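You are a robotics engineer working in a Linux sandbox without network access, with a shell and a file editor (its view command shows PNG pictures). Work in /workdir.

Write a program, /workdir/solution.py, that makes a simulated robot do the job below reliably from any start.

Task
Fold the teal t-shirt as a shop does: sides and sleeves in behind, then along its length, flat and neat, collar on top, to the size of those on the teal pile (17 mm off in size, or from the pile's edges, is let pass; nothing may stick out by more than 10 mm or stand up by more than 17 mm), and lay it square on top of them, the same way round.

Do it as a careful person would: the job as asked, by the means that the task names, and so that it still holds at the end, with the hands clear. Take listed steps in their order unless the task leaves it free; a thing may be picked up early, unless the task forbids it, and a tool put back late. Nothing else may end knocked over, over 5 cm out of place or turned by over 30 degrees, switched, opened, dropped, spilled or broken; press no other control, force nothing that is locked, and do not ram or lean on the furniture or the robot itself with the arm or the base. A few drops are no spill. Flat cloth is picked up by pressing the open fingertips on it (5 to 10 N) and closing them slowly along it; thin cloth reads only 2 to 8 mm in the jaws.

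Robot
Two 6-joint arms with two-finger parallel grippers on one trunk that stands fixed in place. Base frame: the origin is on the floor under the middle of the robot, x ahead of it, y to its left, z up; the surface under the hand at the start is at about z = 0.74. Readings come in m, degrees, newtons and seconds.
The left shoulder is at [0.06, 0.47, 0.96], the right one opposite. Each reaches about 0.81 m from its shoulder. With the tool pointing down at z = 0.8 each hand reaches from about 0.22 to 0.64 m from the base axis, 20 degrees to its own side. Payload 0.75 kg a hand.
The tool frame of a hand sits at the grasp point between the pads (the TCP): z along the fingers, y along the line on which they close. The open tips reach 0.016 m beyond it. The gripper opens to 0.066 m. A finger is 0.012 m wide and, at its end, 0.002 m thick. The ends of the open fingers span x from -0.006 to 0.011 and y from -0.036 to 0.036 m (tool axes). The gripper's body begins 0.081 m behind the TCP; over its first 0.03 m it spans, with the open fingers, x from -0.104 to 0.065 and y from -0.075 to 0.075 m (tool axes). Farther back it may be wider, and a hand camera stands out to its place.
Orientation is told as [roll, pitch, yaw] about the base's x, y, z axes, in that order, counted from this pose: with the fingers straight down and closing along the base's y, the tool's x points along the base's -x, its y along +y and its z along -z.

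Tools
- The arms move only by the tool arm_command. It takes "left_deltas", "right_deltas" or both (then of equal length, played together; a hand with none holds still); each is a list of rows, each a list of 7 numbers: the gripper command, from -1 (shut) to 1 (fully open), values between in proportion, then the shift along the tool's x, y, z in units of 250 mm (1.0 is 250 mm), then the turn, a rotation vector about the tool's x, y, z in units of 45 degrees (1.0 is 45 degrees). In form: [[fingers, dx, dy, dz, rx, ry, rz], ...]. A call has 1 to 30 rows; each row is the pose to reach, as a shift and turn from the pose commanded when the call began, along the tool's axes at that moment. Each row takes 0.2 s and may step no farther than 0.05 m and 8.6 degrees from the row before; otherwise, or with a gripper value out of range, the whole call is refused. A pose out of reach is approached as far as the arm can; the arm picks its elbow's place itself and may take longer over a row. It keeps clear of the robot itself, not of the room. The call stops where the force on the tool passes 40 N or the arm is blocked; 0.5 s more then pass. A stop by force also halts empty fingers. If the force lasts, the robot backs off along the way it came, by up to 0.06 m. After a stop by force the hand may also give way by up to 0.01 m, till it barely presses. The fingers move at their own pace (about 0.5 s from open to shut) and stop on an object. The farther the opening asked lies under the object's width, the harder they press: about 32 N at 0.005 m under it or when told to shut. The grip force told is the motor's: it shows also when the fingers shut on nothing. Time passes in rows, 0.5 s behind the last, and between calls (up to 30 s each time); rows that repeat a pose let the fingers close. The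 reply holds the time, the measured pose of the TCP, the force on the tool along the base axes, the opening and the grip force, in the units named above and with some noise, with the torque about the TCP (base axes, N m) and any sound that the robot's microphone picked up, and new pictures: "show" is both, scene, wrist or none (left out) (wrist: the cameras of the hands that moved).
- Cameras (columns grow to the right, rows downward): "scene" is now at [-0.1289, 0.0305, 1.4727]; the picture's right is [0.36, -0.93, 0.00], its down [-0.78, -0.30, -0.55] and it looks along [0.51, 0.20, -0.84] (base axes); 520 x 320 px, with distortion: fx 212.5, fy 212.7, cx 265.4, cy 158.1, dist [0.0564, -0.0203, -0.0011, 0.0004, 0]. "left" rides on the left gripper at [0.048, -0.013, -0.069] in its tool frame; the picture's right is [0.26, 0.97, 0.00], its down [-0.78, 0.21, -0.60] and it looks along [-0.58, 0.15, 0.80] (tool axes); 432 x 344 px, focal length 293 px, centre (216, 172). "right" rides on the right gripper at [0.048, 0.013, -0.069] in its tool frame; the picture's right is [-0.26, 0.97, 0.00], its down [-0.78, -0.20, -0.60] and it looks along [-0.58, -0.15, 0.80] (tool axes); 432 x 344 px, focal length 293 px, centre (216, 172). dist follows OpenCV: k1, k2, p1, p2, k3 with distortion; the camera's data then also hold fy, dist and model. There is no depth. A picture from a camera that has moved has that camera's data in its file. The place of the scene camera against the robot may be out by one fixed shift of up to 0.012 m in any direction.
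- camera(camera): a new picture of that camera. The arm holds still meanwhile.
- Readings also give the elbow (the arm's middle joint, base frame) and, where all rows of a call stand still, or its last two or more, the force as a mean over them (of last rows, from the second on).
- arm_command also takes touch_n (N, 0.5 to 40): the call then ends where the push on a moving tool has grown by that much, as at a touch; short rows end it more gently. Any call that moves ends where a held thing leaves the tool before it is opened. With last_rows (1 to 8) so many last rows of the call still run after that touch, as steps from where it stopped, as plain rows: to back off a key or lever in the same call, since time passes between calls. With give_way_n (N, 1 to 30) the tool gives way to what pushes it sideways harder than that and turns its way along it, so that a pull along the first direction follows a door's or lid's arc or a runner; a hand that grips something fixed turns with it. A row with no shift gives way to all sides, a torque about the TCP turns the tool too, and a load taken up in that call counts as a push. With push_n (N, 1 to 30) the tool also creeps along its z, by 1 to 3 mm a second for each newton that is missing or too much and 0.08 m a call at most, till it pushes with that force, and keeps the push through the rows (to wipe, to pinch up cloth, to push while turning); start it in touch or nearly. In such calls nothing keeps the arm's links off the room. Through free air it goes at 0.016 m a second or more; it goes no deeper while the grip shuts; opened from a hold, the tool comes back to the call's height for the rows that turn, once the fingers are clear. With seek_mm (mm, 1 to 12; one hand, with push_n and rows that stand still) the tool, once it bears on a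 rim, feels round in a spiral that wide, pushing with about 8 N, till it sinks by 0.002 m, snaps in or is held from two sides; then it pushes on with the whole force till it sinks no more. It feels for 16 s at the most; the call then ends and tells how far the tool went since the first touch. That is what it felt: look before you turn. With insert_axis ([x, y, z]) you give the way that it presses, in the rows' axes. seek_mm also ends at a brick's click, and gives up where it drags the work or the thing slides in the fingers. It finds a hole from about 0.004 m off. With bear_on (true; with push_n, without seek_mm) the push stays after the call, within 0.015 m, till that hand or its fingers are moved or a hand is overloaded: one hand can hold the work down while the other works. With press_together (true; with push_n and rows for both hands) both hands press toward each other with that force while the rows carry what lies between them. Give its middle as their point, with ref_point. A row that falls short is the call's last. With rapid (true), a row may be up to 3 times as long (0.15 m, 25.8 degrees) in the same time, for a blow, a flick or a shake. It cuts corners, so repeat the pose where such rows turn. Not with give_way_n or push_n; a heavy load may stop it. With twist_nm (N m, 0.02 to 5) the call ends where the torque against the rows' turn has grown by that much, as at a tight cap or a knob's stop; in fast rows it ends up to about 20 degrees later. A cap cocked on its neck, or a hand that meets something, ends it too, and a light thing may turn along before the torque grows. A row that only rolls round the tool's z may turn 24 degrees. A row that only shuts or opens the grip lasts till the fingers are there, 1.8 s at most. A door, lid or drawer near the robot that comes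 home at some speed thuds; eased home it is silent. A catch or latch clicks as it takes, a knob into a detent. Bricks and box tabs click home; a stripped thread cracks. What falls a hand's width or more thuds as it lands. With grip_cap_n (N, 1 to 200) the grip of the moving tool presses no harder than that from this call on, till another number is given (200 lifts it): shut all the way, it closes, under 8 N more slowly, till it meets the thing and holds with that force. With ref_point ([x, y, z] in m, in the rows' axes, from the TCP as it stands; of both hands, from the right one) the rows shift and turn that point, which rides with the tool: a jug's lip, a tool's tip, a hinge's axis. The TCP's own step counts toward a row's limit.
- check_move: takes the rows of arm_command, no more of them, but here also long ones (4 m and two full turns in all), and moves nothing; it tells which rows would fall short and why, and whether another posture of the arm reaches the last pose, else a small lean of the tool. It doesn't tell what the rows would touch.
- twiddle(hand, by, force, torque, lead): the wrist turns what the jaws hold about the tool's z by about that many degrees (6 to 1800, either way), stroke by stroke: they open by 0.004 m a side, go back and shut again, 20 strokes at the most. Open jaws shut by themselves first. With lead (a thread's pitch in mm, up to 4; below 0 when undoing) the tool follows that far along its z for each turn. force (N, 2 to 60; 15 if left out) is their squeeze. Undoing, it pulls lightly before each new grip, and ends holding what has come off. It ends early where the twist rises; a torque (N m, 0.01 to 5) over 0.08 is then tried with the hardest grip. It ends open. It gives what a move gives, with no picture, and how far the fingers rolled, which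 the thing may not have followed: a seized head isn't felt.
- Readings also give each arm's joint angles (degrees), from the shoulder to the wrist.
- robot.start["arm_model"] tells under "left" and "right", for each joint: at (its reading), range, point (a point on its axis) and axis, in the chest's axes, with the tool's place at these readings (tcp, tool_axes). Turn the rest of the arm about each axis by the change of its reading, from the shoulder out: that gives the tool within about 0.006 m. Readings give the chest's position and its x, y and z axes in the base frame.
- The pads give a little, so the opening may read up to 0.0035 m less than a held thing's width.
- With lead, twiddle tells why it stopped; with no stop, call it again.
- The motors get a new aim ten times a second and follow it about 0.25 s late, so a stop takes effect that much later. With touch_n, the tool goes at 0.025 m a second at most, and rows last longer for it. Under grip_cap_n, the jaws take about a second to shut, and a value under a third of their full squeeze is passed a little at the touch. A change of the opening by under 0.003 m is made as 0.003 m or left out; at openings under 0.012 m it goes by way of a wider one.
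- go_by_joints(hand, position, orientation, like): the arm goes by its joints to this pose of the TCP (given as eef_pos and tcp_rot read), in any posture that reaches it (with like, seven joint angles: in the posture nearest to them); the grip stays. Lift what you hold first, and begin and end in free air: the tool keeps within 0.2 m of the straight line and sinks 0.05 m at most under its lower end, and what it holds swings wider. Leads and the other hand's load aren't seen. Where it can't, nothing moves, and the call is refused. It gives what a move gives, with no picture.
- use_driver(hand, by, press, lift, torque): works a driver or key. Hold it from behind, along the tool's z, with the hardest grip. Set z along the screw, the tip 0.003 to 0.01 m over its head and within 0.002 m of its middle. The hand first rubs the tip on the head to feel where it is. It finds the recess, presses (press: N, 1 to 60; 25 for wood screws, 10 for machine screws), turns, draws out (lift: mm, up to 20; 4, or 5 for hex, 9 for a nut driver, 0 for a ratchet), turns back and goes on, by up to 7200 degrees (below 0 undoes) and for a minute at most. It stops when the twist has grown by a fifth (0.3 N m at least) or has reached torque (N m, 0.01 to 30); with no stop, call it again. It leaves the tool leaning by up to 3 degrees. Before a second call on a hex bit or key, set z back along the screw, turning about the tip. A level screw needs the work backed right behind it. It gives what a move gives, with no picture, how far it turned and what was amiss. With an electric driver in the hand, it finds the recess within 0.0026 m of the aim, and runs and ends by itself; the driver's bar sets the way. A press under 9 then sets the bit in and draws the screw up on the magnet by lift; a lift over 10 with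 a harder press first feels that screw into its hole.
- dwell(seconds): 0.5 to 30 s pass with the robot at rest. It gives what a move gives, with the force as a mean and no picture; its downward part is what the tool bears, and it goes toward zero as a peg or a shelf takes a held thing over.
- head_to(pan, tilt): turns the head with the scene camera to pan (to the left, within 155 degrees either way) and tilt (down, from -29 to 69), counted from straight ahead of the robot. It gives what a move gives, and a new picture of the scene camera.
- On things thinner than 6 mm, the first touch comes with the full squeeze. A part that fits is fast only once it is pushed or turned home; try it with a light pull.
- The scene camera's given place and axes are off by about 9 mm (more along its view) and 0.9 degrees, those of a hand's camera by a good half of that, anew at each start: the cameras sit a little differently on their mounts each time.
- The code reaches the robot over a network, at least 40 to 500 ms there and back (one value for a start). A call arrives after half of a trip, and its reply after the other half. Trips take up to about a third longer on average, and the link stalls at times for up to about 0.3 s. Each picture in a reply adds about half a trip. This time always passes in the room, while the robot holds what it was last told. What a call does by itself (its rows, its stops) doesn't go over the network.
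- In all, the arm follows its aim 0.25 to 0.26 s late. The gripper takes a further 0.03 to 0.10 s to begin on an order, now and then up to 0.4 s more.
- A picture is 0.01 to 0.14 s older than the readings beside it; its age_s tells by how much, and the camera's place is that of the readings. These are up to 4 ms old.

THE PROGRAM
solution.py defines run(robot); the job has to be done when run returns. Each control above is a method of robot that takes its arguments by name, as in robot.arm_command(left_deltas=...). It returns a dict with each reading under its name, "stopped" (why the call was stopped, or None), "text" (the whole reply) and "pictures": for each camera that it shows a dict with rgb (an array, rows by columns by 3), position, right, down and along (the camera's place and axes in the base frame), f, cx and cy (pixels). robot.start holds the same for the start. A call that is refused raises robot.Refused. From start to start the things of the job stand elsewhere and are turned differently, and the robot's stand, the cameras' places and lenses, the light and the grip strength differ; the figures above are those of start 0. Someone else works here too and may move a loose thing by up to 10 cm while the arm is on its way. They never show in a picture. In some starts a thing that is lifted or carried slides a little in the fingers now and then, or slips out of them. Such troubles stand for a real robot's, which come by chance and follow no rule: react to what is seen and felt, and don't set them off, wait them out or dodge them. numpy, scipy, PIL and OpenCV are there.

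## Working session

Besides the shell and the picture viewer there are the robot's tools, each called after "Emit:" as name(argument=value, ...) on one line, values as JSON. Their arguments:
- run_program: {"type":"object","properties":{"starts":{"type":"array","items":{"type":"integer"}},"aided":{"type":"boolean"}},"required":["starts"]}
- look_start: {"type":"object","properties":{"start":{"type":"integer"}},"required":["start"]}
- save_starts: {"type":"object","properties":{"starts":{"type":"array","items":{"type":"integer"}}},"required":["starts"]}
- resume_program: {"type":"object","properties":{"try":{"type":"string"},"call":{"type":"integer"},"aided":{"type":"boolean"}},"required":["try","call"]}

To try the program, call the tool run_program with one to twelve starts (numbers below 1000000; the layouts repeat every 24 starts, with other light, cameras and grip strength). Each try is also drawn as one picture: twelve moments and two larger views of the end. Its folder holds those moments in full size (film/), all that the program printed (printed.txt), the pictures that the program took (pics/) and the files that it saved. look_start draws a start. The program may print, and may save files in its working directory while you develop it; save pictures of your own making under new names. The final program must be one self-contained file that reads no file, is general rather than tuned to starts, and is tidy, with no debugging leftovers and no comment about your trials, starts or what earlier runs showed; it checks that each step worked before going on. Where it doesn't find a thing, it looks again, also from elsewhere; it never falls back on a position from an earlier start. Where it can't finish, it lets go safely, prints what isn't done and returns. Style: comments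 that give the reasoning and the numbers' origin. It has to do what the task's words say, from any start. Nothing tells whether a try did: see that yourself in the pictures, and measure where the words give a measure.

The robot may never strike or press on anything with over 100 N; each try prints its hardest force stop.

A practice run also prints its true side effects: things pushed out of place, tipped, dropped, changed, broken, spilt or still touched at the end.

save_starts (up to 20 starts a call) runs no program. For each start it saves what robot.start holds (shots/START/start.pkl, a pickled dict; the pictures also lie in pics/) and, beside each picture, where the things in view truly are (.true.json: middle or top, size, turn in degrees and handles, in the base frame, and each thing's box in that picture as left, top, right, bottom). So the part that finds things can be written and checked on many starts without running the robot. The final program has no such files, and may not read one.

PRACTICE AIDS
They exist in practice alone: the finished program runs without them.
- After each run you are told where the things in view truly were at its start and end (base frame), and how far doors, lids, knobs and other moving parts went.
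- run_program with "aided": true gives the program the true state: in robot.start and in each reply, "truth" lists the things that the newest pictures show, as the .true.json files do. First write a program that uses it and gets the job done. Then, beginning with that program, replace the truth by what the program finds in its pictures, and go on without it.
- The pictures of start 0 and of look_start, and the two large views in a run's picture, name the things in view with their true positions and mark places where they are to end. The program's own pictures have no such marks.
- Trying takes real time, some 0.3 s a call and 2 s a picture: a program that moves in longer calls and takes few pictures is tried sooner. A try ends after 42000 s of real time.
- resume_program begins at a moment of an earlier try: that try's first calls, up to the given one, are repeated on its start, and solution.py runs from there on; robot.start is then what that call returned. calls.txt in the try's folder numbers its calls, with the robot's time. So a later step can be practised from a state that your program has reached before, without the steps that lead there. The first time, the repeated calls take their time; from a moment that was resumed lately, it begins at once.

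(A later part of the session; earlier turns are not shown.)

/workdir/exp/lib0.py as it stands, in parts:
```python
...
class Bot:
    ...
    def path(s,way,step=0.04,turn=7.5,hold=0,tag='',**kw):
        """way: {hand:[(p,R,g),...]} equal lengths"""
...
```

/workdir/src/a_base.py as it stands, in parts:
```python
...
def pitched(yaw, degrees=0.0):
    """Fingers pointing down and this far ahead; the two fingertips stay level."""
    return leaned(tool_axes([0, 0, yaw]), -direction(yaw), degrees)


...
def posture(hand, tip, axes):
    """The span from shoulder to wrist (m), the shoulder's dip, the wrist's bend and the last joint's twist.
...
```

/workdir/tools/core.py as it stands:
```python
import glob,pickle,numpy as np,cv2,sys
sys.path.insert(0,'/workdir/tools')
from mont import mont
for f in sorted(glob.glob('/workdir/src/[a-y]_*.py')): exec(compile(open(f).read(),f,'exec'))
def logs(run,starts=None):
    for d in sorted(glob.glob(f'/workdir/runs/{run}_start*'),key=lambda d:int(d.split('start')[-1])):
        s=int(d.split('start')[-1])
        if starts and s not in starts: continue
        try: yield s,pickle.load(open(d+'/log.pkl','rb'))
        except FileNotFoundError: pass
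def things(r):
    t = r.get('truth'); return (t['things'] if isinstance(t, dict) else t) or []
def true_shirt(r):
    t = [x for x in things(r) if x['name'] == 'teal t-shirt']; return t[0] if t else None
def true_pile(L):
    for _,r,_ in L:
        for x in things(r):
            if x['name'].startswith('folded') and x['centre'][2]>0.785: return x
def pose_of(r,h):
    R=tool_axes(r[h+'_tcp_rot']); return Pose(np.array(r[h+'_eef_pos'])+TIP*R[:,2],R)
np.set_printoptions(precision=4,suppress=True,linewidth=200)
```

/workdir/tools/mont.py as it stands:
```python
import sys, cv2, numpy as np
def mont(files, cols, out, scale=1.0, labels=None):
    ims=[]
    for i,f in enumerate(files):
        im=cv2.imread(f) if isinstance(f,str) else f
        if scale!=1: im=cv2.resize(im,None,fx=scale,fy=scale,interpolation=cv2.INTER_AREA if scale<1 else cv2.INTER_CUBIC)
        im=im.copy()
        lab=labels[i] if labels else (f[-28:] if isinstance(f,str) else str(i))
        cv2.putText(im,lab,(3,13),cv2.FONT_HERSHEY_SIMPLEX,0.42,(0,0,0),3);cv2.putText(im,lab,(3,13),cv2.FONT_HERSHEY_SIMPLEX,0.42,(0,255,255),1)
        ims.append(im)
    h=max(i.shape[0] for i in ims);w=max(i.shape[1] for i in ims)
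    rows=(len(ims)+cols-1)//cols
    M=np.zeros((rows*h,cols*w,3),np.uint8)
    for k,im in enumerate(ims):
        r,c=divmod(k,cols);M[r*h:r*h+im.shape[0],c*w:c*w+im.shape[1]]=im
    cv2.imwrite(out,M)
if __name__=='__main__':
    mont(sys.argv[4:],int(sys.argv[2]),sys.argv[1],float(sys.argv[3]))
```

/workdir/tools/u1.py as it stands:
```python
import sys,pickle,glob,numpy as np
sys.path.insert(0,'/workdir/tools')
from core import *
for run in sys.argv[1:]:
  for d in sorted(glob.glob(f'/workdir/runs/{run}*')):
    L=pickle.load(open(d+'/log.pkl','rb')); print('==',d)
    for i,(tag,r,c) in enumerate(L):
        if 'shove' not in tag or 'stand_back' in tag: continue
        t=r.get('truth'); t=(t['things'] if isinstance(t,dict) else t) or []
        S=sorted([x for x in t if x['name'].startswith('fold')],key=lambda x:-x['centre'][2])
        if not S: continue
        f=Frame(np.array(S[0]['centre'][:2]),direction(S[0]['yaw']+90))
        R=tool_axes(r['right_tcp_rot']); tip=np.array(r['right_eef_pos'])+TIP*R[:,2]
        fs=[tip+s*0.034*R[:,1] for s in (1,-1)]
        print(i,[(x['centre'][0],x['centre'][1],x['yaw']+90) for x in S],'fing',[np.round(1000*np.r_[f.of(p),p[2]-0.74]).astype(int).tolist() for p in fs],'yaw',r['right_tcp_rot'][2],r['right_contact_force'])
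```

```bash
cd /workdir; python3 tools/u1.py 065_start144 065_start146 065_start148 065_start150 065_start151 065_start153 | cut -c1-210
```

```text
== /workdir/runs/065_start144
97 [(0.375, -0.197, -4.0), (0.379, -0.207, -3.0), (0.385, -0.203, -5.0)] fing [[-5, 116, 32], [-73, 116, 33]] yaw -93.3 [3.0, 3.5, -1.0]
98 [(0.375, -0.197, -4.0), (0.379, -0.207, -3.0), (0.385, -0.203, -5.0)] fing [[-8, 111, 15], [-76, 110, 15]] yaw -93.3 [1.8, 2.6, -1.8]
99 [(0.375, -0.198, -4.0), (0.379, -0.207, -3.0), (0.385, -0.204, -5.0)] fing [[-9, 99, 8], [-77, 98, 8]] yaw -93.1 [0.9, 4.4, -1.7]
100 [(0.375, -0.226, -6.0), (0.379, -0.237, -5.0), (0.385, -0.233, -7.0)] fing [[-2, 99, 11], [-70, 96, 11]] yaw -93.8 [1.5, 4.9, -2.0]
101 [(0.376, -0.25, -10.0), (0.379, -0.265, -9.0), (0.385, -0.259, -11.0)] fing [[1, 98, 13], [-67, 90, 13]] yaw -93.7 [1.0, 4.3, 0.0]
102 [(0.385, -0.278, -11.0), (0.387, -0.293, -10.0), (0.393, -0.287, -12.0)] fing [[2, 99, 13], [-66, 90, 13]] yaw -93.7 [1.0, 3.6, 2.2]
103 [(0.391, -0.303, -10.0), (0.394, -0.318, -9.0), (0.4, -0.313, -11.0)] fing [[7, 98, 12], [-60, 90, 12]] yaw -93.3 [1.4, 4.6, 1.9]
104 [(0.399, -0.331, -11.0), (0.401, -0.347, -10.0), (0.406, -0.341, -11.0)] fing [[10, 98, 12], [-57, 89, 12]] yaw -93.4 [-0.7, 5.1, 3.0]
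105 [(0.406, -0.359, -12.0), (0.408, -0.374, -11.0), (0.413, -0.369, -12.0)] fing [[13, 98, 12], [-55, 88, 12]] yaw -93.5 [0.2, 5.3, 3.8]
106 [(0.405, -0.394, -14.0), (0.407, -0.408, -12.0), (0.412, -0.403, -13.0)] fing [[21, 100, 5], [-46, 88, 5]] yaw -94.0 [2.7, 1.8, -1.9]
== /workdir/runs/065_start146
104 [(0.381, -0.184, 3.0), (0.387, -0.187, 4.0), (0.393, -0.183, 1.0)] fing [[49, 122, 41], [-19, 122, 40]] yaw -87.5 [0.0, 0.3, 1.5]
105 [(0.381, -0.184, 3.0), (0.387, -0.187, 4.0), (0.393, -0.183, 1.0)] fing [[40, 108, 6], [-28, 107, 6]] yaw -86.7 [2.7, 2.1, 3.2]
106 [(0.381, -0.184, 3.0), (0.387, -0.187, 4.0), (0.393, -0.183, 1.0)] fing [[39, 100, 6], [-29, 100, 6]] yaw -86.6 [2.3, 4.4, -1.7]
107 [(0.382, -0.206, -1.0), (0.388, -0.209, 1.0), (0.391, -0.205, -1.0)] fing [[37, 94, 10], [-31, 90, 10]] yaw -88.1 [2.3, 3.6, -1.3]
108 [(0.381, -0.233, -3.0), (0.384, -0.238, -1.0), (0.39, -0.234, -4.0)] fing [[35, 93, 12], [-33, 90, 13]] yaw -90.4 [1.2, 4.3, -1.4]
109 [(0.379, -0.262, -5.0), (0.382, -0.269, -3.0), (0.388, -0.265, -6.0)] fing [[36, 94, 12], [-32, 91, 12]] yaw -92.7 [1.9, 3.5, -0.5]
110 [(0.377, -0.29, -7.0), (0.38, -0.298, -5.0), (0.386, -0.294, -8.0)] fing [[37, 94, 12], [-31, 91, 12]] yaw -94.6 [1.9, 2.7, 0.0]
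111 [(0.375, -0.316, -10.0), (0.378, -0.327, -8.0), (0.384, -0.323, -10.0)] fing [[36, 95, 13], [-32, 91, 13]] yaw -96.7 [1.2, 2.8, 0.1]
112 [(0.371, -0.344, -12.0), (0.373, -0.357, -10.0), (0.38, -0.349, -12.0)] fing [[36, 95, 11], [-31, 91, 11]] yaw -99.0 [1.4, 2.5, -0.6]
113 [(0.367, -0.372, -15.0), (0.369, -0.382, -13.0), (0.376, -0.375, -15.0)] fing [[40, 97, 12], [-28, 92, 12]] yaw -101.6 [2.2, 2.2, -1.1]
114 [(0.362, -0.4, -17.0), (0.364, -0.409, -15.0), (0.371, -0.402, -17.0)] fing [[43, 97, 11], [-25, 93, 11]] yaw -103.6 [2.9, 2.9, -1.1]
115 [(0.357, -0.428, -20.0), (0.358, -0.434, -17.0), (0.365, -0.428, -19.0)] fing [[44, 98, 11], [-24, 93, 11]] yaw -105.9 [2.0, 2.5, -1.1]
117 [(0.357, -0.428, -20.0), (0.358, -0.435, -17.0), (0.365, -0.428, -19.0)] fing [[6, 120, 37], [-62, 119, 37]] yaw -109.2 [1.0, 1.6, -0.5]
118 [(0.357, -0.428, -20.0), (0.358, -0.435, -17.0), (0.365, -0.428, -19.0)] fing [[4, 111, 17], [-64, 109, 17]] yaw -109.1 [1.2, 0.4, 0.3]
119 [(0.356, -0.429, -20.0), (0.358, -0.435, -18.0), (0.364, -0.429, -19.0)] fing [[2, 95, 8], [-66, 94, 8]] yaw -109.0 [1.6, 1.7, -1.2]
120 [(0.349, -0.453, -24.0), (0.35, -0.456, -22.0), (0.357, -0.45, -24.0)] fing [[5, 96, 10], [-62, 92, 10]] yaw -110.5 [2.2, 2.1, -0.3]
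121 [(0.344, -0.478, -26.0), (0.344, -0.48, -24.0), (0.351, -0.474, -25.0)] fing [[11, 96, 12], [-57, 91, 12]] yaw -112.0 [1.9, 2.9, -1.8]
122 [(0.337, -0.502, -28.0), (0.337, -0.503, -26.0), (0.344, -0.498, -27.0)] fing [[16, 97, 11], [-51, 92, 11]] yaw -113.4 [3.1, 1.8, -2.0]
123 [(0.329, -0.526, -30.0), (0.328, -0.526, -27.0), (0.336, -0.522, -28.0)] fing [[25, 99, 12], [-43, 93, 11]] yaw -114.9 [2.2, 1.5, -1.5]
124 [(0.319, -0.55, -31.0), (0.319, -0.551, -29.0), (0.326, -0.546, -30.0)] fing [[36, 99, 10], [-32, 94, 10]] yaw -116.4 [1.7, 1.7, -2.1]
125 [(0.312, -0.571, -33.0), (0.311, -0.571, -30.0), (0.318, -0.567, -31.0)] fing [[43, 102, 11], [-25, 95, 11]] yaw -117.6 [2.0, 1.8, -1.8]
== /workdir/runs/065_start148
104 [(0.367, -0.196, 6.0), (0.374, -0.197, 7.0), (0.379, -0.192, 5.0)] fing [[5, 114, 29], [-63, 113, 30]] yaw -82.4 [1.8, 2.6, -1.3]
105 [(0.367, -0.196, 6.0), (0.374, -0.197, 7.0), (0.379, -0.192, 5.0)] fing [[6, 110, 18], [-62, 108, 18]] yaw -82.5 [1.0, 2.5, -0.4]
106 [(0.368, -0.199, 7.0), (0.375, -0.199, 8.0), (0.38, -0.193, 6.0)] fing [[4, 99, 10], [-64, 99, 10]] yaw -82.3 [1.3, 3.8, -0.6]
107 [(0.385, -0.221, 9.0), (0.392, -0.221, 11.0), (0.396, -0.214, 8.0)] fing [[4, 95, 11], [-64, 97, 11]] yaw -83.0 [1.7, 4.0, -0.7]
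108 [(0.399, -0.242, 11.0), (0.406, -0.242, 12.0), (0.41, -0.235, 10.0)] fing [[6, 93, 13], [-62, 96, 13]] yaw -82.2 [0.6, 3.1, -0.4]
109 [(0.412, -0.27, 10.0), (0.419, -0.269, 11.0), (0.423, -0.262, 9.0)] fing [[6, 92, 16], [-62, 94, 15]] yaw -81.6 [1.7, 4.9, 3.6]
110 [(0.422, -0.298, 7.0), (0.428, -0.298, 8.0), (0.432, -0.292, 6.0)] fing [[5, 96, 16], [-63, 93, 15]] yaw -81.0 [-1.0, 4.3, 5.6]
111 [(0.428, -0.331, 3.0), (0.434, -0.333, 4.0), (0.439, -0.328, 2.0)] fing [[5, 102, 16], [-63, 94, 15]] yaw -80.9 [-0.7, 5.2, 9.6]
112 [(0.433, -0.361, -2.0), (0.436, -0.368, -2.0), (0.441, -0.363, -4.0)] fing [[4, 109, 16], [-63, 94, 15]] yaw -80.6 [-0.2, 6.0, 12.3]
113 [(0.437, -0.396, -8.0), (0.438, -0.407, -9.0), (0.443, -0.401, -11.0)] fing [[1, 117, 17], [-63, 95, 14]] yaw -80.2 [0.0, 5.1, 15.0]
114 [(0.437, -0.43, -15.0), (0.438, -0.437, -16.0), (0.443, -0.429, -18.0)] fing [[-2, 126, 17], [-63, 96, 14]] yaw -79.6 [-1.6, 7.4, 19.1]
115 [(0.437, -0.461, -23.0), (0.435, -0.461, -24.0), (0.441, -0.453, -26.0)] fing [[-10, 135, 17], [-65, 96, 14]] yaw -79.2 [-1.3, 6.6, 21.6]
117 [(0.445, -0.462, -19.0), (0.438, -0.462, -22.0), (0.443, -0.454, -24.0)] fing [[-132, 43, 39], [-132, -25, 38]] yaw -19.7 [-3.3, -0.6, 1.9]
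118 [(0.461, -0.463, -19.0), (0.454, -0.464, -22.0), (0.458, -0.455, -24.0)] fing [[-135, 42, 33], [-135, -26, 32]] yaw -19.8 [0.0, 0.4, 0.2]
== /workdir/runs/065_start150
118 [(0.371, -0.196, 2.0), (0.378, -0.197, 5.0), (0.383, -0.193, 5.0)] fing [[-12, 110, 22], [-80, 105, 23]] yaw -82.9 [2.8, 3.8, -1.3]
119 [(0.371, -0.196, 2.0), (0.378, -0.197, 5.0), (0.383, -0.193, 5.0)] fing [[-4, 107, 19], [-72, 102, 20]] yaw -83.6 [1.1, 0.7, -0.4]
120 [(0.371, -0.196, 2.0), (0.378, -0.197, 5.0), (0.383, -0.193, 5.0)] fing [[-7, 92, 9], [-75, 87, 10]] yaw -83.3 [2.0, 2.7, -2.2]
121 [(0.377, -0.213, 5.0), (0.383, -0.21, 6.0), (0.388, -0.206, 7.0)] fing [[0, 88, 12], [-68, 83, 13]] yaw -80.2 [2.0, 3.2, -1.3]
122 [(0.387, -0.242, 8.0), (0.392, -0.238, 9.0), (0.397, -0.235, 10.0)] fing [[3, 88, 12], [-65, 82, 14]] yaw -76.7 [0.3, 3.2, -0.9]
123 [(0.396, -0.267, 11.0), (0.402, -0.263, 12.0), (0.406, -0.26, 13.0)] fing [[5, 88, 11], [-63, 82, 12]] yaw -73.5 [1.3, 3.7, -1.2]
124 [(0.407, -0.294, 15.0), (0.412, -0.293, 16.0), (0.416, -0.29, 17.0)] fing [[7, 88, 12], [-61, 82, 13]] yaw -70.0 [1.0, 3.0, -1.1]
125 [(0.42, -0.321, 18.0), (0.425, -0.322, 19.0), (0.428, -0.319, 20.0)] fing [[6, 88, 12], [-62, 82, 13]] yaw -66.8 [1.1, 2.9, -1.0]
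126 [(0.432, -0.347, 21.0), (0.437, -0.35, 22.0), (0.44, -0.347, 23.0)] fing [[5, 87, 11], [-63, 81, 12]] yaw -63.3 [1.2, 2.8, -2.2]
127 [(0.445, -0.37, 25.0), (0.449, -0.375, 25.0), (0.452, -0.37, 27.0)] fing [[5, 87, 10], [-63, 82, 11]] yaw -60.0 [0.3, 2.1, -0.8]
128 [(0.461, -0.396, 28.0), (0.465, -0.4, 29.0), (0.467, -0.396, 30.0)] fing [[1, 87, 11], [-67, 81, 12]] yaw -56.7 [0.5, 1.7, -1.6]
== /workdir/runs/065_start151
105 [(0.388, -0.18, -4.0), (0.39, -0.186, -2.0), (0.392, -0.184, -3.0)] fing [[6, 104, 21], [-62, 98, 22]] yaw -88.1 [2.5, 2.2, -1.3]
106 [(0.388, -0.18, -4.0), (0.39, -0.186, -2.0), (0.392, -0.184, -3.0)] fing [[11, 104, 19], [-57, 98, 20]] yaw -88.2 [1.5, 1.4, 0.0]
107 [(0.386, -0.188, -5.0), (0.388, -0.193, -3.0), (0.39, -0.191, -3.0)] fing [[7, 101, 13], [-60, 93, 13]] yaw -87.4 [2.2, 5.7, 0.5]
108 [(0.383, -0.214, -10.0), (0.384, -0.224, -9.0), (0.387, -0.221, -9.0)] fing [[9, 100, 14], [-58, 87, 15]] yaw -88.7 [2.2, 4.7, 2.3]
109 [(0.386, -0.24, -12.0), (0.387, -0.251, -10.0), (0.39, -0.248, -10.0)] fing [[8, 100, 15], [-58, 86, 15]] yaw -90.0 [0.5, 5.3, 4.0]
110 [(0.389, -0.268, -13.0), (0.39, -0.277, -11.0), (0.392, -0.274, -11.0)] fing [[9, 101, 16], [-57, 87, 16]] yaw -91.5 [1.3, 6.9, 7.2]
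111 [(0.392, -0.296, -15.0), (0.392, -0.304, -13.0), (0.394, -0.302, -12.0)] fing [[9, 100, 16], [-58, 86, 16]] yaw -92.8 [0.5, 7.0, 6.5]
112 [(0.394, -0.324, -16.0), (0.395, -0.33, -14.0), (0.397, -0.328, -13.0)] fing [[11, 102, 17], [-56, 88, 16]] yaw -94.3 [0.5, 9.2, 11.8]
113 [(0.397, -0.351, -18.0), (0.397, -0.356, -16.0), (0.399, -0.354, -14.0)] fing [[10, 102, 16], [-56, 87, 15]] yaw -95.6 [-0.9, 9.1, 14.0]
114 [(0.399, -0.379, -19.0), (0.399, -0.383, -17.0), (0.401, -0.381, -15.0)] fing [[12, 102, 16], [-54, 87, 15]] yaw -96.9 [-0.8, 10.8, 16.9]
115 [(0.402, -0.404, -20.0), (0.402, -0.407, -18.0), (0.403, -0.405, -16.0)] fing [[12, 103, 16], [-54, 89, 14]] yaw -98.0 [-2.1, 13.8, 21.8]
116 [(0.405, -0.436, -22.0), (0.405, -0.438, -19.0), (0.406, -0.436, -17.0)] fing [[13, 104, 15], [-53, 88, 13]] yaw -99.1 [-2.3, 14.1, 23.0]
118 [(0.401, -0.448, -22.0), (0.4, -0.45, -19.0), (0.402, -0.446, -17.0)] fing [[-23, 103, 34], [-90, 97, 35]] yaw -106.3 [0.9, 0.7, 0.0]
119 [(0.401, -0.448, -22.0), (0.4, -0.45, -19.0), (0.402, -0.446, -17.0)] fing [[-20, 100, 18], [-87, 93, 19]] yaw -106.3 [-0.8, 0.4, 5.1]
120 [(0.4, -0.449, -22.0), (0.4, -0.45, -20.0), (0.402, -0.446, -17.0)] fing [[-19, 100, 18], [-86, 92, 17]] yaw -105.4 [3.2, 7.1, 11.2]
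121 [(0.397, -0.482, -25.0), (0.396, -0.481, -22.0), (0.398, -0.477, -20.0)] fing [[-20, 100, 18], [-87, 89, 17]] yaw -105.4 [0.8, 9.5, 12.3]
122 [(0.395, -0.517, -29.0), (0.394, -0.513, -27.0), (0.396, -0.508, -24.0)] fing [[-18, 102, 17], [-84, 86, 16]] yaw -106.4 [0.3, 11.7, 19.0]
123 [(0.396, -0.543, -30.0), (0.395, -0.54, -27.0), (0.397, -0.535, -25.0)] fing [[-16, 101, 17], [-82, 85, 14]] yaw -107.0 [-0.6, 14.5, 25.0]
124 [(0.397, -0.568, -30.0), (0.396, -0.565, -28.0), (0.397, -0.56, -26.0)] fing [[-14, 105, 17], [-80, 89, 14]] yaw -107.6 [1.0, -0.2, 0.6]
== /workdir/runs/065_start153
105 [(0.378, -0.176, 2.0), (0.382, -0.176, 4.0), (0.388, -0.175, 2.0)] fing [[0, 110, 23], [-68, 107, 25]] yaw -85.3 [1.9, 4.1, -1.2]
106 [(0.378, -0.176, 2.0), (0.382, -0.176, 4.0), (0.388, -0.175, 2.0)] fing [[5, 103, 16], [-63, 101, 17]] yaw -85.7 [2.0, 3.3, -0.9]
107 [(0.378, -0.177, 2.0), (0.382, -0.176, 4.0), (0.388, -0.175, 2.0)] fing [[4, 94, 10], [-64, 92, 11]] yaw -85.4 [1.6, 3.5, -1.4]
108 [(0.382, -0.205, -1.0), (0.385, -0.207, 0.0), (0.389, -0.206, -1.0)] fing [[9, 94, 11], [-59, 91, 12]] yaw -87.7 [2.0, 4.1, -1.7]
109 [(0.386, -0.236, -5.0), (0.387, -0.241, -3.0), (0.393, -0.24, -5.0)] fing [[13, 94, 12], [-55, 89, 13]] yaw -90.8 [2.8, 3.8, -1.2]
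110 [(0.388, -0.263, -7.0), (0.389, -0.27, -5.0), (0.394, -0.269, -7.0)] fing [[20, 95, 11], [-48, 91, 12]] yaw -93.3 [2.6, 3.9, -1.6]
111 [(0.387, -0.292, -11.0), (0.388, -0.301, -9.0), (0.393, -0.3, -10.0)] fing [[27, 96, 12], [-41, 91, 12]] yaw -96.1 [1.9, 1.8, -1.1]
112 [(0.385, -0.317, -13.0), (0.385, -0.327, -11.0), (0.39, -0.324, -13.0)] fing [[40, 96, 10], [-28, 91, 11]] yaw -98.7 [2.2, 3.1, -1.5]
113 [(0.382, -0.343, -16.0), (0.382, -0.35, -14.0), (0.387, -0.348, -15.0)] fing [[53, 98, 11], [-15, 93, 12]] yaw -101.3 [2.5, 2.9, -1.1]
114 [(0.378, -0.364, -19.0), (0.377, -0.37, -17.0), (0.382, -0.368, -18.0)] fing [[66, 99, 11], [-2, 93, 12]] yaw -103.7 [2.0, 2.5, -1.2]
115 [(0.371, -0.386, -25.0), (0.369, -0.387, -23.0), (0.375, -0.385, -24.0)] fing [[77, 105, 11], [10, 95, 12]] yaw -106.2 [2.6, 2.2, -1.6]
116 [(0.363, -0.403, -33.0), (0.36, -0.402, -31.0), (0.366, -0.401, -32.0)] fing [[87, 112, 11], [21, 96, 12]] yaw -108.8 [0.4, -0.4, -1.7]
118 [(0.363, -0.403, -33.0), (0.36, -0.402, -31.0), (0.366, -0.401, -32.0)] fing [[-150, 59, 50], [-149, -9, 50]] yaw -32.3 [-0.2, 0.9, 0.3]
119 [(0.363, -0.403, -33.0), (0.36, -0.402, -31.0), (0.366, -0.401, -32.0)] fing [[-131, 58, 18], [-130, -10, 18]] yaw -31.7 [0.0, 1.1, 0.8]
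120 [(0.363, -0.403, -33.0), (0.361, -0.402, -31.0), (0.366, -0.402, -32.0)] fing [[-117, 58, 13], [-115, -10, 13]] yaw -31.7 [-1.8, 1.3, 2.0]
121 [(0.387, -0.417, -30.0), (0.385, -0.415, -28.0), (0.39, -0.414, -28.0)] fing [[-113, 57, 11], [-115, -11, 10]] yaw -32.0 [-1.7, 0.8, 1.6]
122 [(0.408, -0.438, -29.0), (0.406, -0.437, -27.0), (0.41, -0.435, -28.0)] fing [[-112, 57, 10], [-115, -11, 10]] yaw -31.5 [-1.3, 1.9, 0.8]
123 [(0.426, -0.456, -31.0), (0.424, -0.455, -29.0), (0.428, -0.453, -29.0)] fing [[-114, 47, 10], [-114, -21, 10]] yaw -31.1 [-1.6, 0.4, 0.3]
124 [(0.451, -0.472, -30.0), (0.448, -0.471, -28.0), (0.452, -0.469, -29.0)] fing [[-115, 47, 12], [-116, -21, 13]] yaw -30.6 [-2.1, 1.1, 0.2]
125 [(0.472, -0.491, -32.0), (0.469, -0.49, -30.0), (0.473, -0.487, -31.0)] fing [[-116, 41, 10], [-114, -27, 10]] yaw -30.7 [-1.5, -0.7, 1.3]
126 [(0.493, -0.51, -32.0), (0.491, -0.509, -30.0), (0.494, -0.506, -31.0)] fing [[-117, 38, 12], [-115, -30, 12]] yaw -30.3 [-2.0, 0.3, 0.4]
127 [(0.516, -0.528, -32.0), (0.513, -0.527, -30.0), (0.516, -0.524, -31.0)] fing [[-117, 35, 10], [-115, -33, 10]] yaw -30.1 [-1.4, 0.8, -0.1]
128 [(0.537, -0.544, -32.0), (0.535, -0.543, -30.0), (0.538, -0.54, -31.0)] fing [[-117, 29, 8], [-114, -39, 9]] yaw -29.5 [-1.3, 0.9, 0.0]
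129 [(0.56, -0.563, -32.0), (0.557, -0.562, -30.0), (0.56, -0.558, -31.0)] fing [[-119, 26, 10], [-116, -42, 11]] yaw -29.2 [-2.5, 1.2, 0.2]
```

```bash
cd /workdir && grep -A1 "^\[11[678]\]" runs/065_start148/log.txt | cut -c1-220; grep -A1 "^\[1[34][0-9]\]" runs/065_start145/log.txt | grep -v "^--" | cut -c1-200 | head -20; cat > /tmp/p.py <<'EOF'
exec(open('/workdir/tools/core.py').read())
for yaw in (-25,0,25):
  for pitch in (24,32):
    print('yaw',yaw,'pitch',pitch)
    for y in (-0.15,-0.25,-0.35,-0.47,-0.6):
        print('  ',y,*[str(np.round(posture('right',np.array([x,y,0.745]),pitched(yaw,pitch))[2:]).astype(int)).ljust(12) for x in (0.23,0.28,0.33,0.38,0.43,0.48)])
for s,L in logs('065',[148]):
    for i in (116,117,118): print(L[i][1]['right_joint angles'],L[i][1]['right_elbow'],L[i][1]['text'][:600])
EOF
python3 /tmp/p.py
```

```text
[116] job.return_pile.shove.stand_back right t=311.4 real=2340  
     right tip [0.3018, -0.452, 1.1119] [0.7, -24.6, 19.8] err [2, -2, -8] F [0.5, -0.1, -1.4] gap 0.066  
--
[117] job.return_pile.shove right t=313.9 real=2352  
     right tip [0.3232, -0.4102, 0.7783] [0.5, -24.2, -19.7] err [0, 2, -2] F [-3.3, -0.6, 1.9] gap 0.066  
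--
[118] job.return_pile.shove right t=315.1 real=2372 stopped in row 2 (right hand): the force on the tool passed its limit at 48 N (the readings are from after the stop); the commanded pose is now the measured one 
     right tip [0.3355, -0.4118, 0.7724] [1.2, -26.4, -19.8] err [5, 6, 20] F [0.0, 0.4, 0.2] gap 0.066  
[130] job.return_pile.shove right t=318.1 real=2434  
     right tip [0.4057, -0.2637, 0.7487] [-0.7, -23.9, -90.8] err [1, 3, -8] F [1.7, 2.5, -1.3] gap 0.066  
[131] job.return_pile.shove right t=319.1 real=2448  
     right tip [0.4167, -0.2922, 0.7528] [-0.8, -23.8, -90.8] err [-2, 4, -6] F [0.8, 2.4, -1.6] gap 0.066  
[132] job.return_pile.shove right t=320.1 real=2460  
     right tip [0.4311, -0.3195, 0.753] [-0.5, -23.8, -91.3] err [-2, 6, -4] F [0.5, 2.7, 0.5] gap 0.066  
[133] job.return_pile.shove right t=321.1 real=2470  
     right tip [0.445, -0.3496, 0.7513] [-0.3, -23.7, -91.4] err [-1, 5, -4] F [1.0, 1.7, 0.3] gap 0.066  
[134] job.return_pile.shove.stand_back right t=325.4 real=2477  
     right tip [0.301, -0.4503, 1.1137] [0.9, -24.5, 18.8] err [1, 0, -6] F [-0.8, -0.7, -0.9] gap 0.066  
[135] job.return_pile.shove right t=328.0 real=2480  
     right tip [0.3135, -0.3933, 0.7791] [0.6, -24.2, -9.5] err [0, 2, -1] F [-1.2, -0.5, 0.2] gap 0.066  
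[136] job.return_pile.shove right t=329.0 real=2489  
     right tip [0.3223, -0.3957, 0.7517] [0.7, -23.9, -9.3] err [1, 2, 0] F [-1.9, -0.8, 0.4] gap 0.066  
[137] job.return_pile.shove right t=329.8 real=2497  
     right tip [0.3335, -0.3982, 0.75] [0.8, -24.0, -9.5] err [1, 2, -1] F [-3.0, 0.2, 1.8] gap 0.066  
[138] job.return_pile.shove right t=330.7 real=2506  
     right tip [0.3514, -0.4135, 0.7512] [1.0, -24.0, -7.1] err [0, 3, -1] F [-2.3, -0.5, 2.1] gap 0.066  
[139] job.return_pile.shove right t=331.7 real=2516  
     right tip [0.3704, -0.4294, 0.751] [0.7, -23.8, -4.0] err [-1, 5, -1] F [-2.5, 0.6, 1.0] gap 0.066  
yaw -25 pitch 24
   -0.15 [ 44 128]    [ 44 122]    [ 44 115]    [ 44 107]    [46 99]      [48 91]     
   -0.25 [ 34 138]    [ 33 130]    [ 32 121]    [ 33 111]    [ 34 101]    [36 92]     
   -0.35 [ 25 156]    [ 24 145]    [ 23 132]    [ 23 117]    [ 24 103]    [26 90]     
   -0.47 [  27 -173]  [ 21 171]    [ 16 154]    [ 13 130]    [ 13 103]    [16 79]     
   -0.6 [  22 -178]  [  16 -175]  [  10 -179]  [  4 161]    [ 4 60]      [ 9 34]     
yaw -25 pitch 32
   -0.15 [ 50 137]    [ 49 132]    [ 48 126]    [ 47 119]    [ 47 111]    [ 49 103]   
   -0.25 [ 40 149]    [ 39 143]    [ 37 136]    [ 36 128]    [ 36 119]    [ 37 109]   
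   -0.35 [ 33 169]    [ 32 162]    [ 30 152]    [ 28 141]    [ 27 129]    [ 27 116]   
   -0.47 [  42 -158]  [  35 -174]  [ 29 174]    [ 23 161]    [ 20 146]    [ 17 126]   
   -0.6 [ 41 174]    [ 33 180]    [  25 -180]  [ 19 177]    [ 12 167]    [  8 142]   
yaw 0 pitch 24
   -0.15 [ 32 117]    [ 30 109]    [ 30 100]    [30 89]      [31 79]      [33 68]     
   -0.25 [ 24 137]    [ 22 127]    [ 20 114]    [19 99]      [20 82]      [22 66]     
   -0.35 [ 22 169]    [ 18 158]    [ 14 143]    [ 11 121]    [10 88]      [12 58]     
   -0.47 [ 32 180]    [ 21 180]    [ 14 180]    [  7 180]    [  1 180]    [5 0]       
   -0.6 [  21 -166]  [  18 -155]  [  14 -140]  [  11 -117]  [ 11 -87]    [ 13 -60]   
yaw 0 pitch 32
   -0.15 [ 37 133]    [ 34 128]    [ 32 121]    [ 30 112]    [ 29 101]    [29 90]     
   -0.25 [ 31 155]    [ 29 150]    [ 26 143]    [ 23 133]    [ 20 119]    [ 19 102]   
   -0.35 [  33 -175]  [ 30 176]    [ 26 168]    [ 21 159]    [ 16 147]    [ 12 126]   
   -0.47 [ 61 180]    [ 41 180]    [ 30 180]    [ 22 180]    [ 15 180]    [  8 180]   
   -0.6 [ 32 178]    [  30 -174]  [  25 -166]  [  21 -157]  [  16 -144]  [  12 -123] 
yaw 25 pitch 24
   -0.15 [ 19 109]    [17 97]      [15 80]      [16 60]      [18 43]      [22 29]     
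   -0.25 [ 16 148]    [ 12 140]    [  8 122]    [ 5 78]      [ 8 29]      [12  9]     
   -0.35 [ 23 179]    [ 16 177]    [  10 -178]  [   5 -155]  [  4 -71]    [  9 -40]   
   -0.47 [ 27 173]    [  21 -171]  [  16 -154]  [  13 -130]  [  13 -103]  [ 16 -79]   
   -0.6 [  26 -153]  [  25 -143]  [  24 -130]  [  24 -117]  [  25 -103]  [ 27 -90]   
yaw 25 pitch 32
   -0.15 [ 24 140]    [ 21 135]    [ 17 127]    [ 14 113]    [11 91]      [11 60]     
   -0.25 [ 28 170]    [ 24 167]    [ 19 164]    [ 14 161]    [  8 155]    [  2 125]   
   -0.35 [  43 -174]  [  34 -180]  [  26 -180]  [  19 -175]  [  13 -165]  [   8 -140] 
   -0.47 [ 42 158]    [ 35 174]    [  29 -174]  [  23 -161]  [  20 -146]  [  17 -126] 
   -0.6 [  33 -166]  [  32 -159]  [  31 -150]  [  29 -140]  [  28 -128]  [  28 -115] 
[-5.4, -36.9, 0.0, 112.9, 11.0, 81.9, -24.9] [-0.0719, -0.4571, 1.2361] time_s: 311.4
left_eef_pos: [0.2952, 0.4608, 1.1393]
left_tcp_rot: [-0.1, -24.7, -18.8]
left_contact_force: [-1.1, -0.8, -0.3]
left_torque: [0.02, 0.02, 0.04]
left_finger_gap: 0.066
left_finger_force: 0.0
left_joint angles: [-6.5, -36.5, 0.0, 110.2, 10.4, 83.9, -24.4]
left_elbow: [-0.0699, 0.4551, 1.237]
right_eef_pos: [0.2956, -0.4544, 1.1264]
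right_tcp_rot: [0.7, -24.6, 19.8]
right_contact_force: [0.5, -0.1, -1.4]
right_torque: [-0.03, 0.05, -0.06]
right_finger_gap: 0.066
right_finger_force: 0.0
right_joint angles: [-5.4, -36.9, 0.0, 112.9, 11.0, 81.9, -24.9]
right_elbow: [-0.0719, -0.4571, 
[26.1, 5.3, 0.0, 152.6, -75.7, 17.2, 118.2] [0.138, -0.432, 1.2529] time_s: 313.9
left_eef_pos: [0.2952, 0.4608, 1.1394]
left_tcp_rot: [-0.1, -24.7, -18.8]
left_contact_force: [-0.6, -0.1, 0.4]
left_torque: [0.01, -0.01, 0.05]
left_finger_gap: 0.066
left_finger_force: 0.1
left_joint angles: [-6.5, -36.5, 0.0, 110.2, 10.4, 83.9, -24.4]
left_elbow: [-0.0699, 0.4551, 1.237]
right_eef_pos: [0.317, -0.4081, 0.7929]
right_tcp_rot: [0.5, -24.2, -19.7]
right_contact_force: [-3.3, -0.6, 1.9]
right_torque: [-0.05, -0.02, -0.12]
right_finger_gap: 0.066
right_finger_force: 0.0
right_joint angles: [26.1, 5.3, 0.0, 152.6, -75.7, 17.2, 118.2]
right_elbow: [0.138, -0.432, 1.2
[25.2, 8.4, 0.0, 152.0, -91.4, 17.4, 133.1] [0.1529, -0.4259, 1.2481] time_s: 315.1
left_eef_pos: [0.2952, 0.4608, 1.1394]
left_tcp_rot: [-0.1, -24.7, -18.8]
left_contact_force: [0.5, 0.0, -0.4]
left_torque: [0.01, 0.02, -0.01]
left_finger_gap: 0.066
left_finger_force: 0.1
left_joint angles: [-6.5, -36.5, 0.0, 110.2, 10.4, 83.9, -24.5]
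left_elbow: [-0.0699, 0.4551, 1.237]
right_eef_pos: [0.3287, -0.4097, 0.7867]
right_tcp_rot: [1.2, -26.4, -19.8]
right_contact_force: [0.0, 0.4, 0.2]
right_torque: [-0.08, 0.0, -0.05]
right_finger_gap: 0.066
right_finger_force: 0.0
right_joint angles: [25.2, 8.4, 0.0, 152.0, -91.4, 17.4, 133.1]
right_elbow: [0.1529, -0.4259, 1.248
```

```bash
cd /workdir && python3 - <<'EOF'
import sys; sys.path.insert(0,'tools')
from mont import mont
import cv2,glob
fs=[sorted(glob.glob(f'runs/065_start{s}/film/*.png'))[k] for s,k in ((153,-2),(150,-2),(148,-2),(148,-1),(146,-2),(147,-2))]
mont([cv2.imread(f) for f in fs],3,'/tmp/b.png',1.0,[f[9:] for f in fs])
EOF
```

```text
(no output)
```

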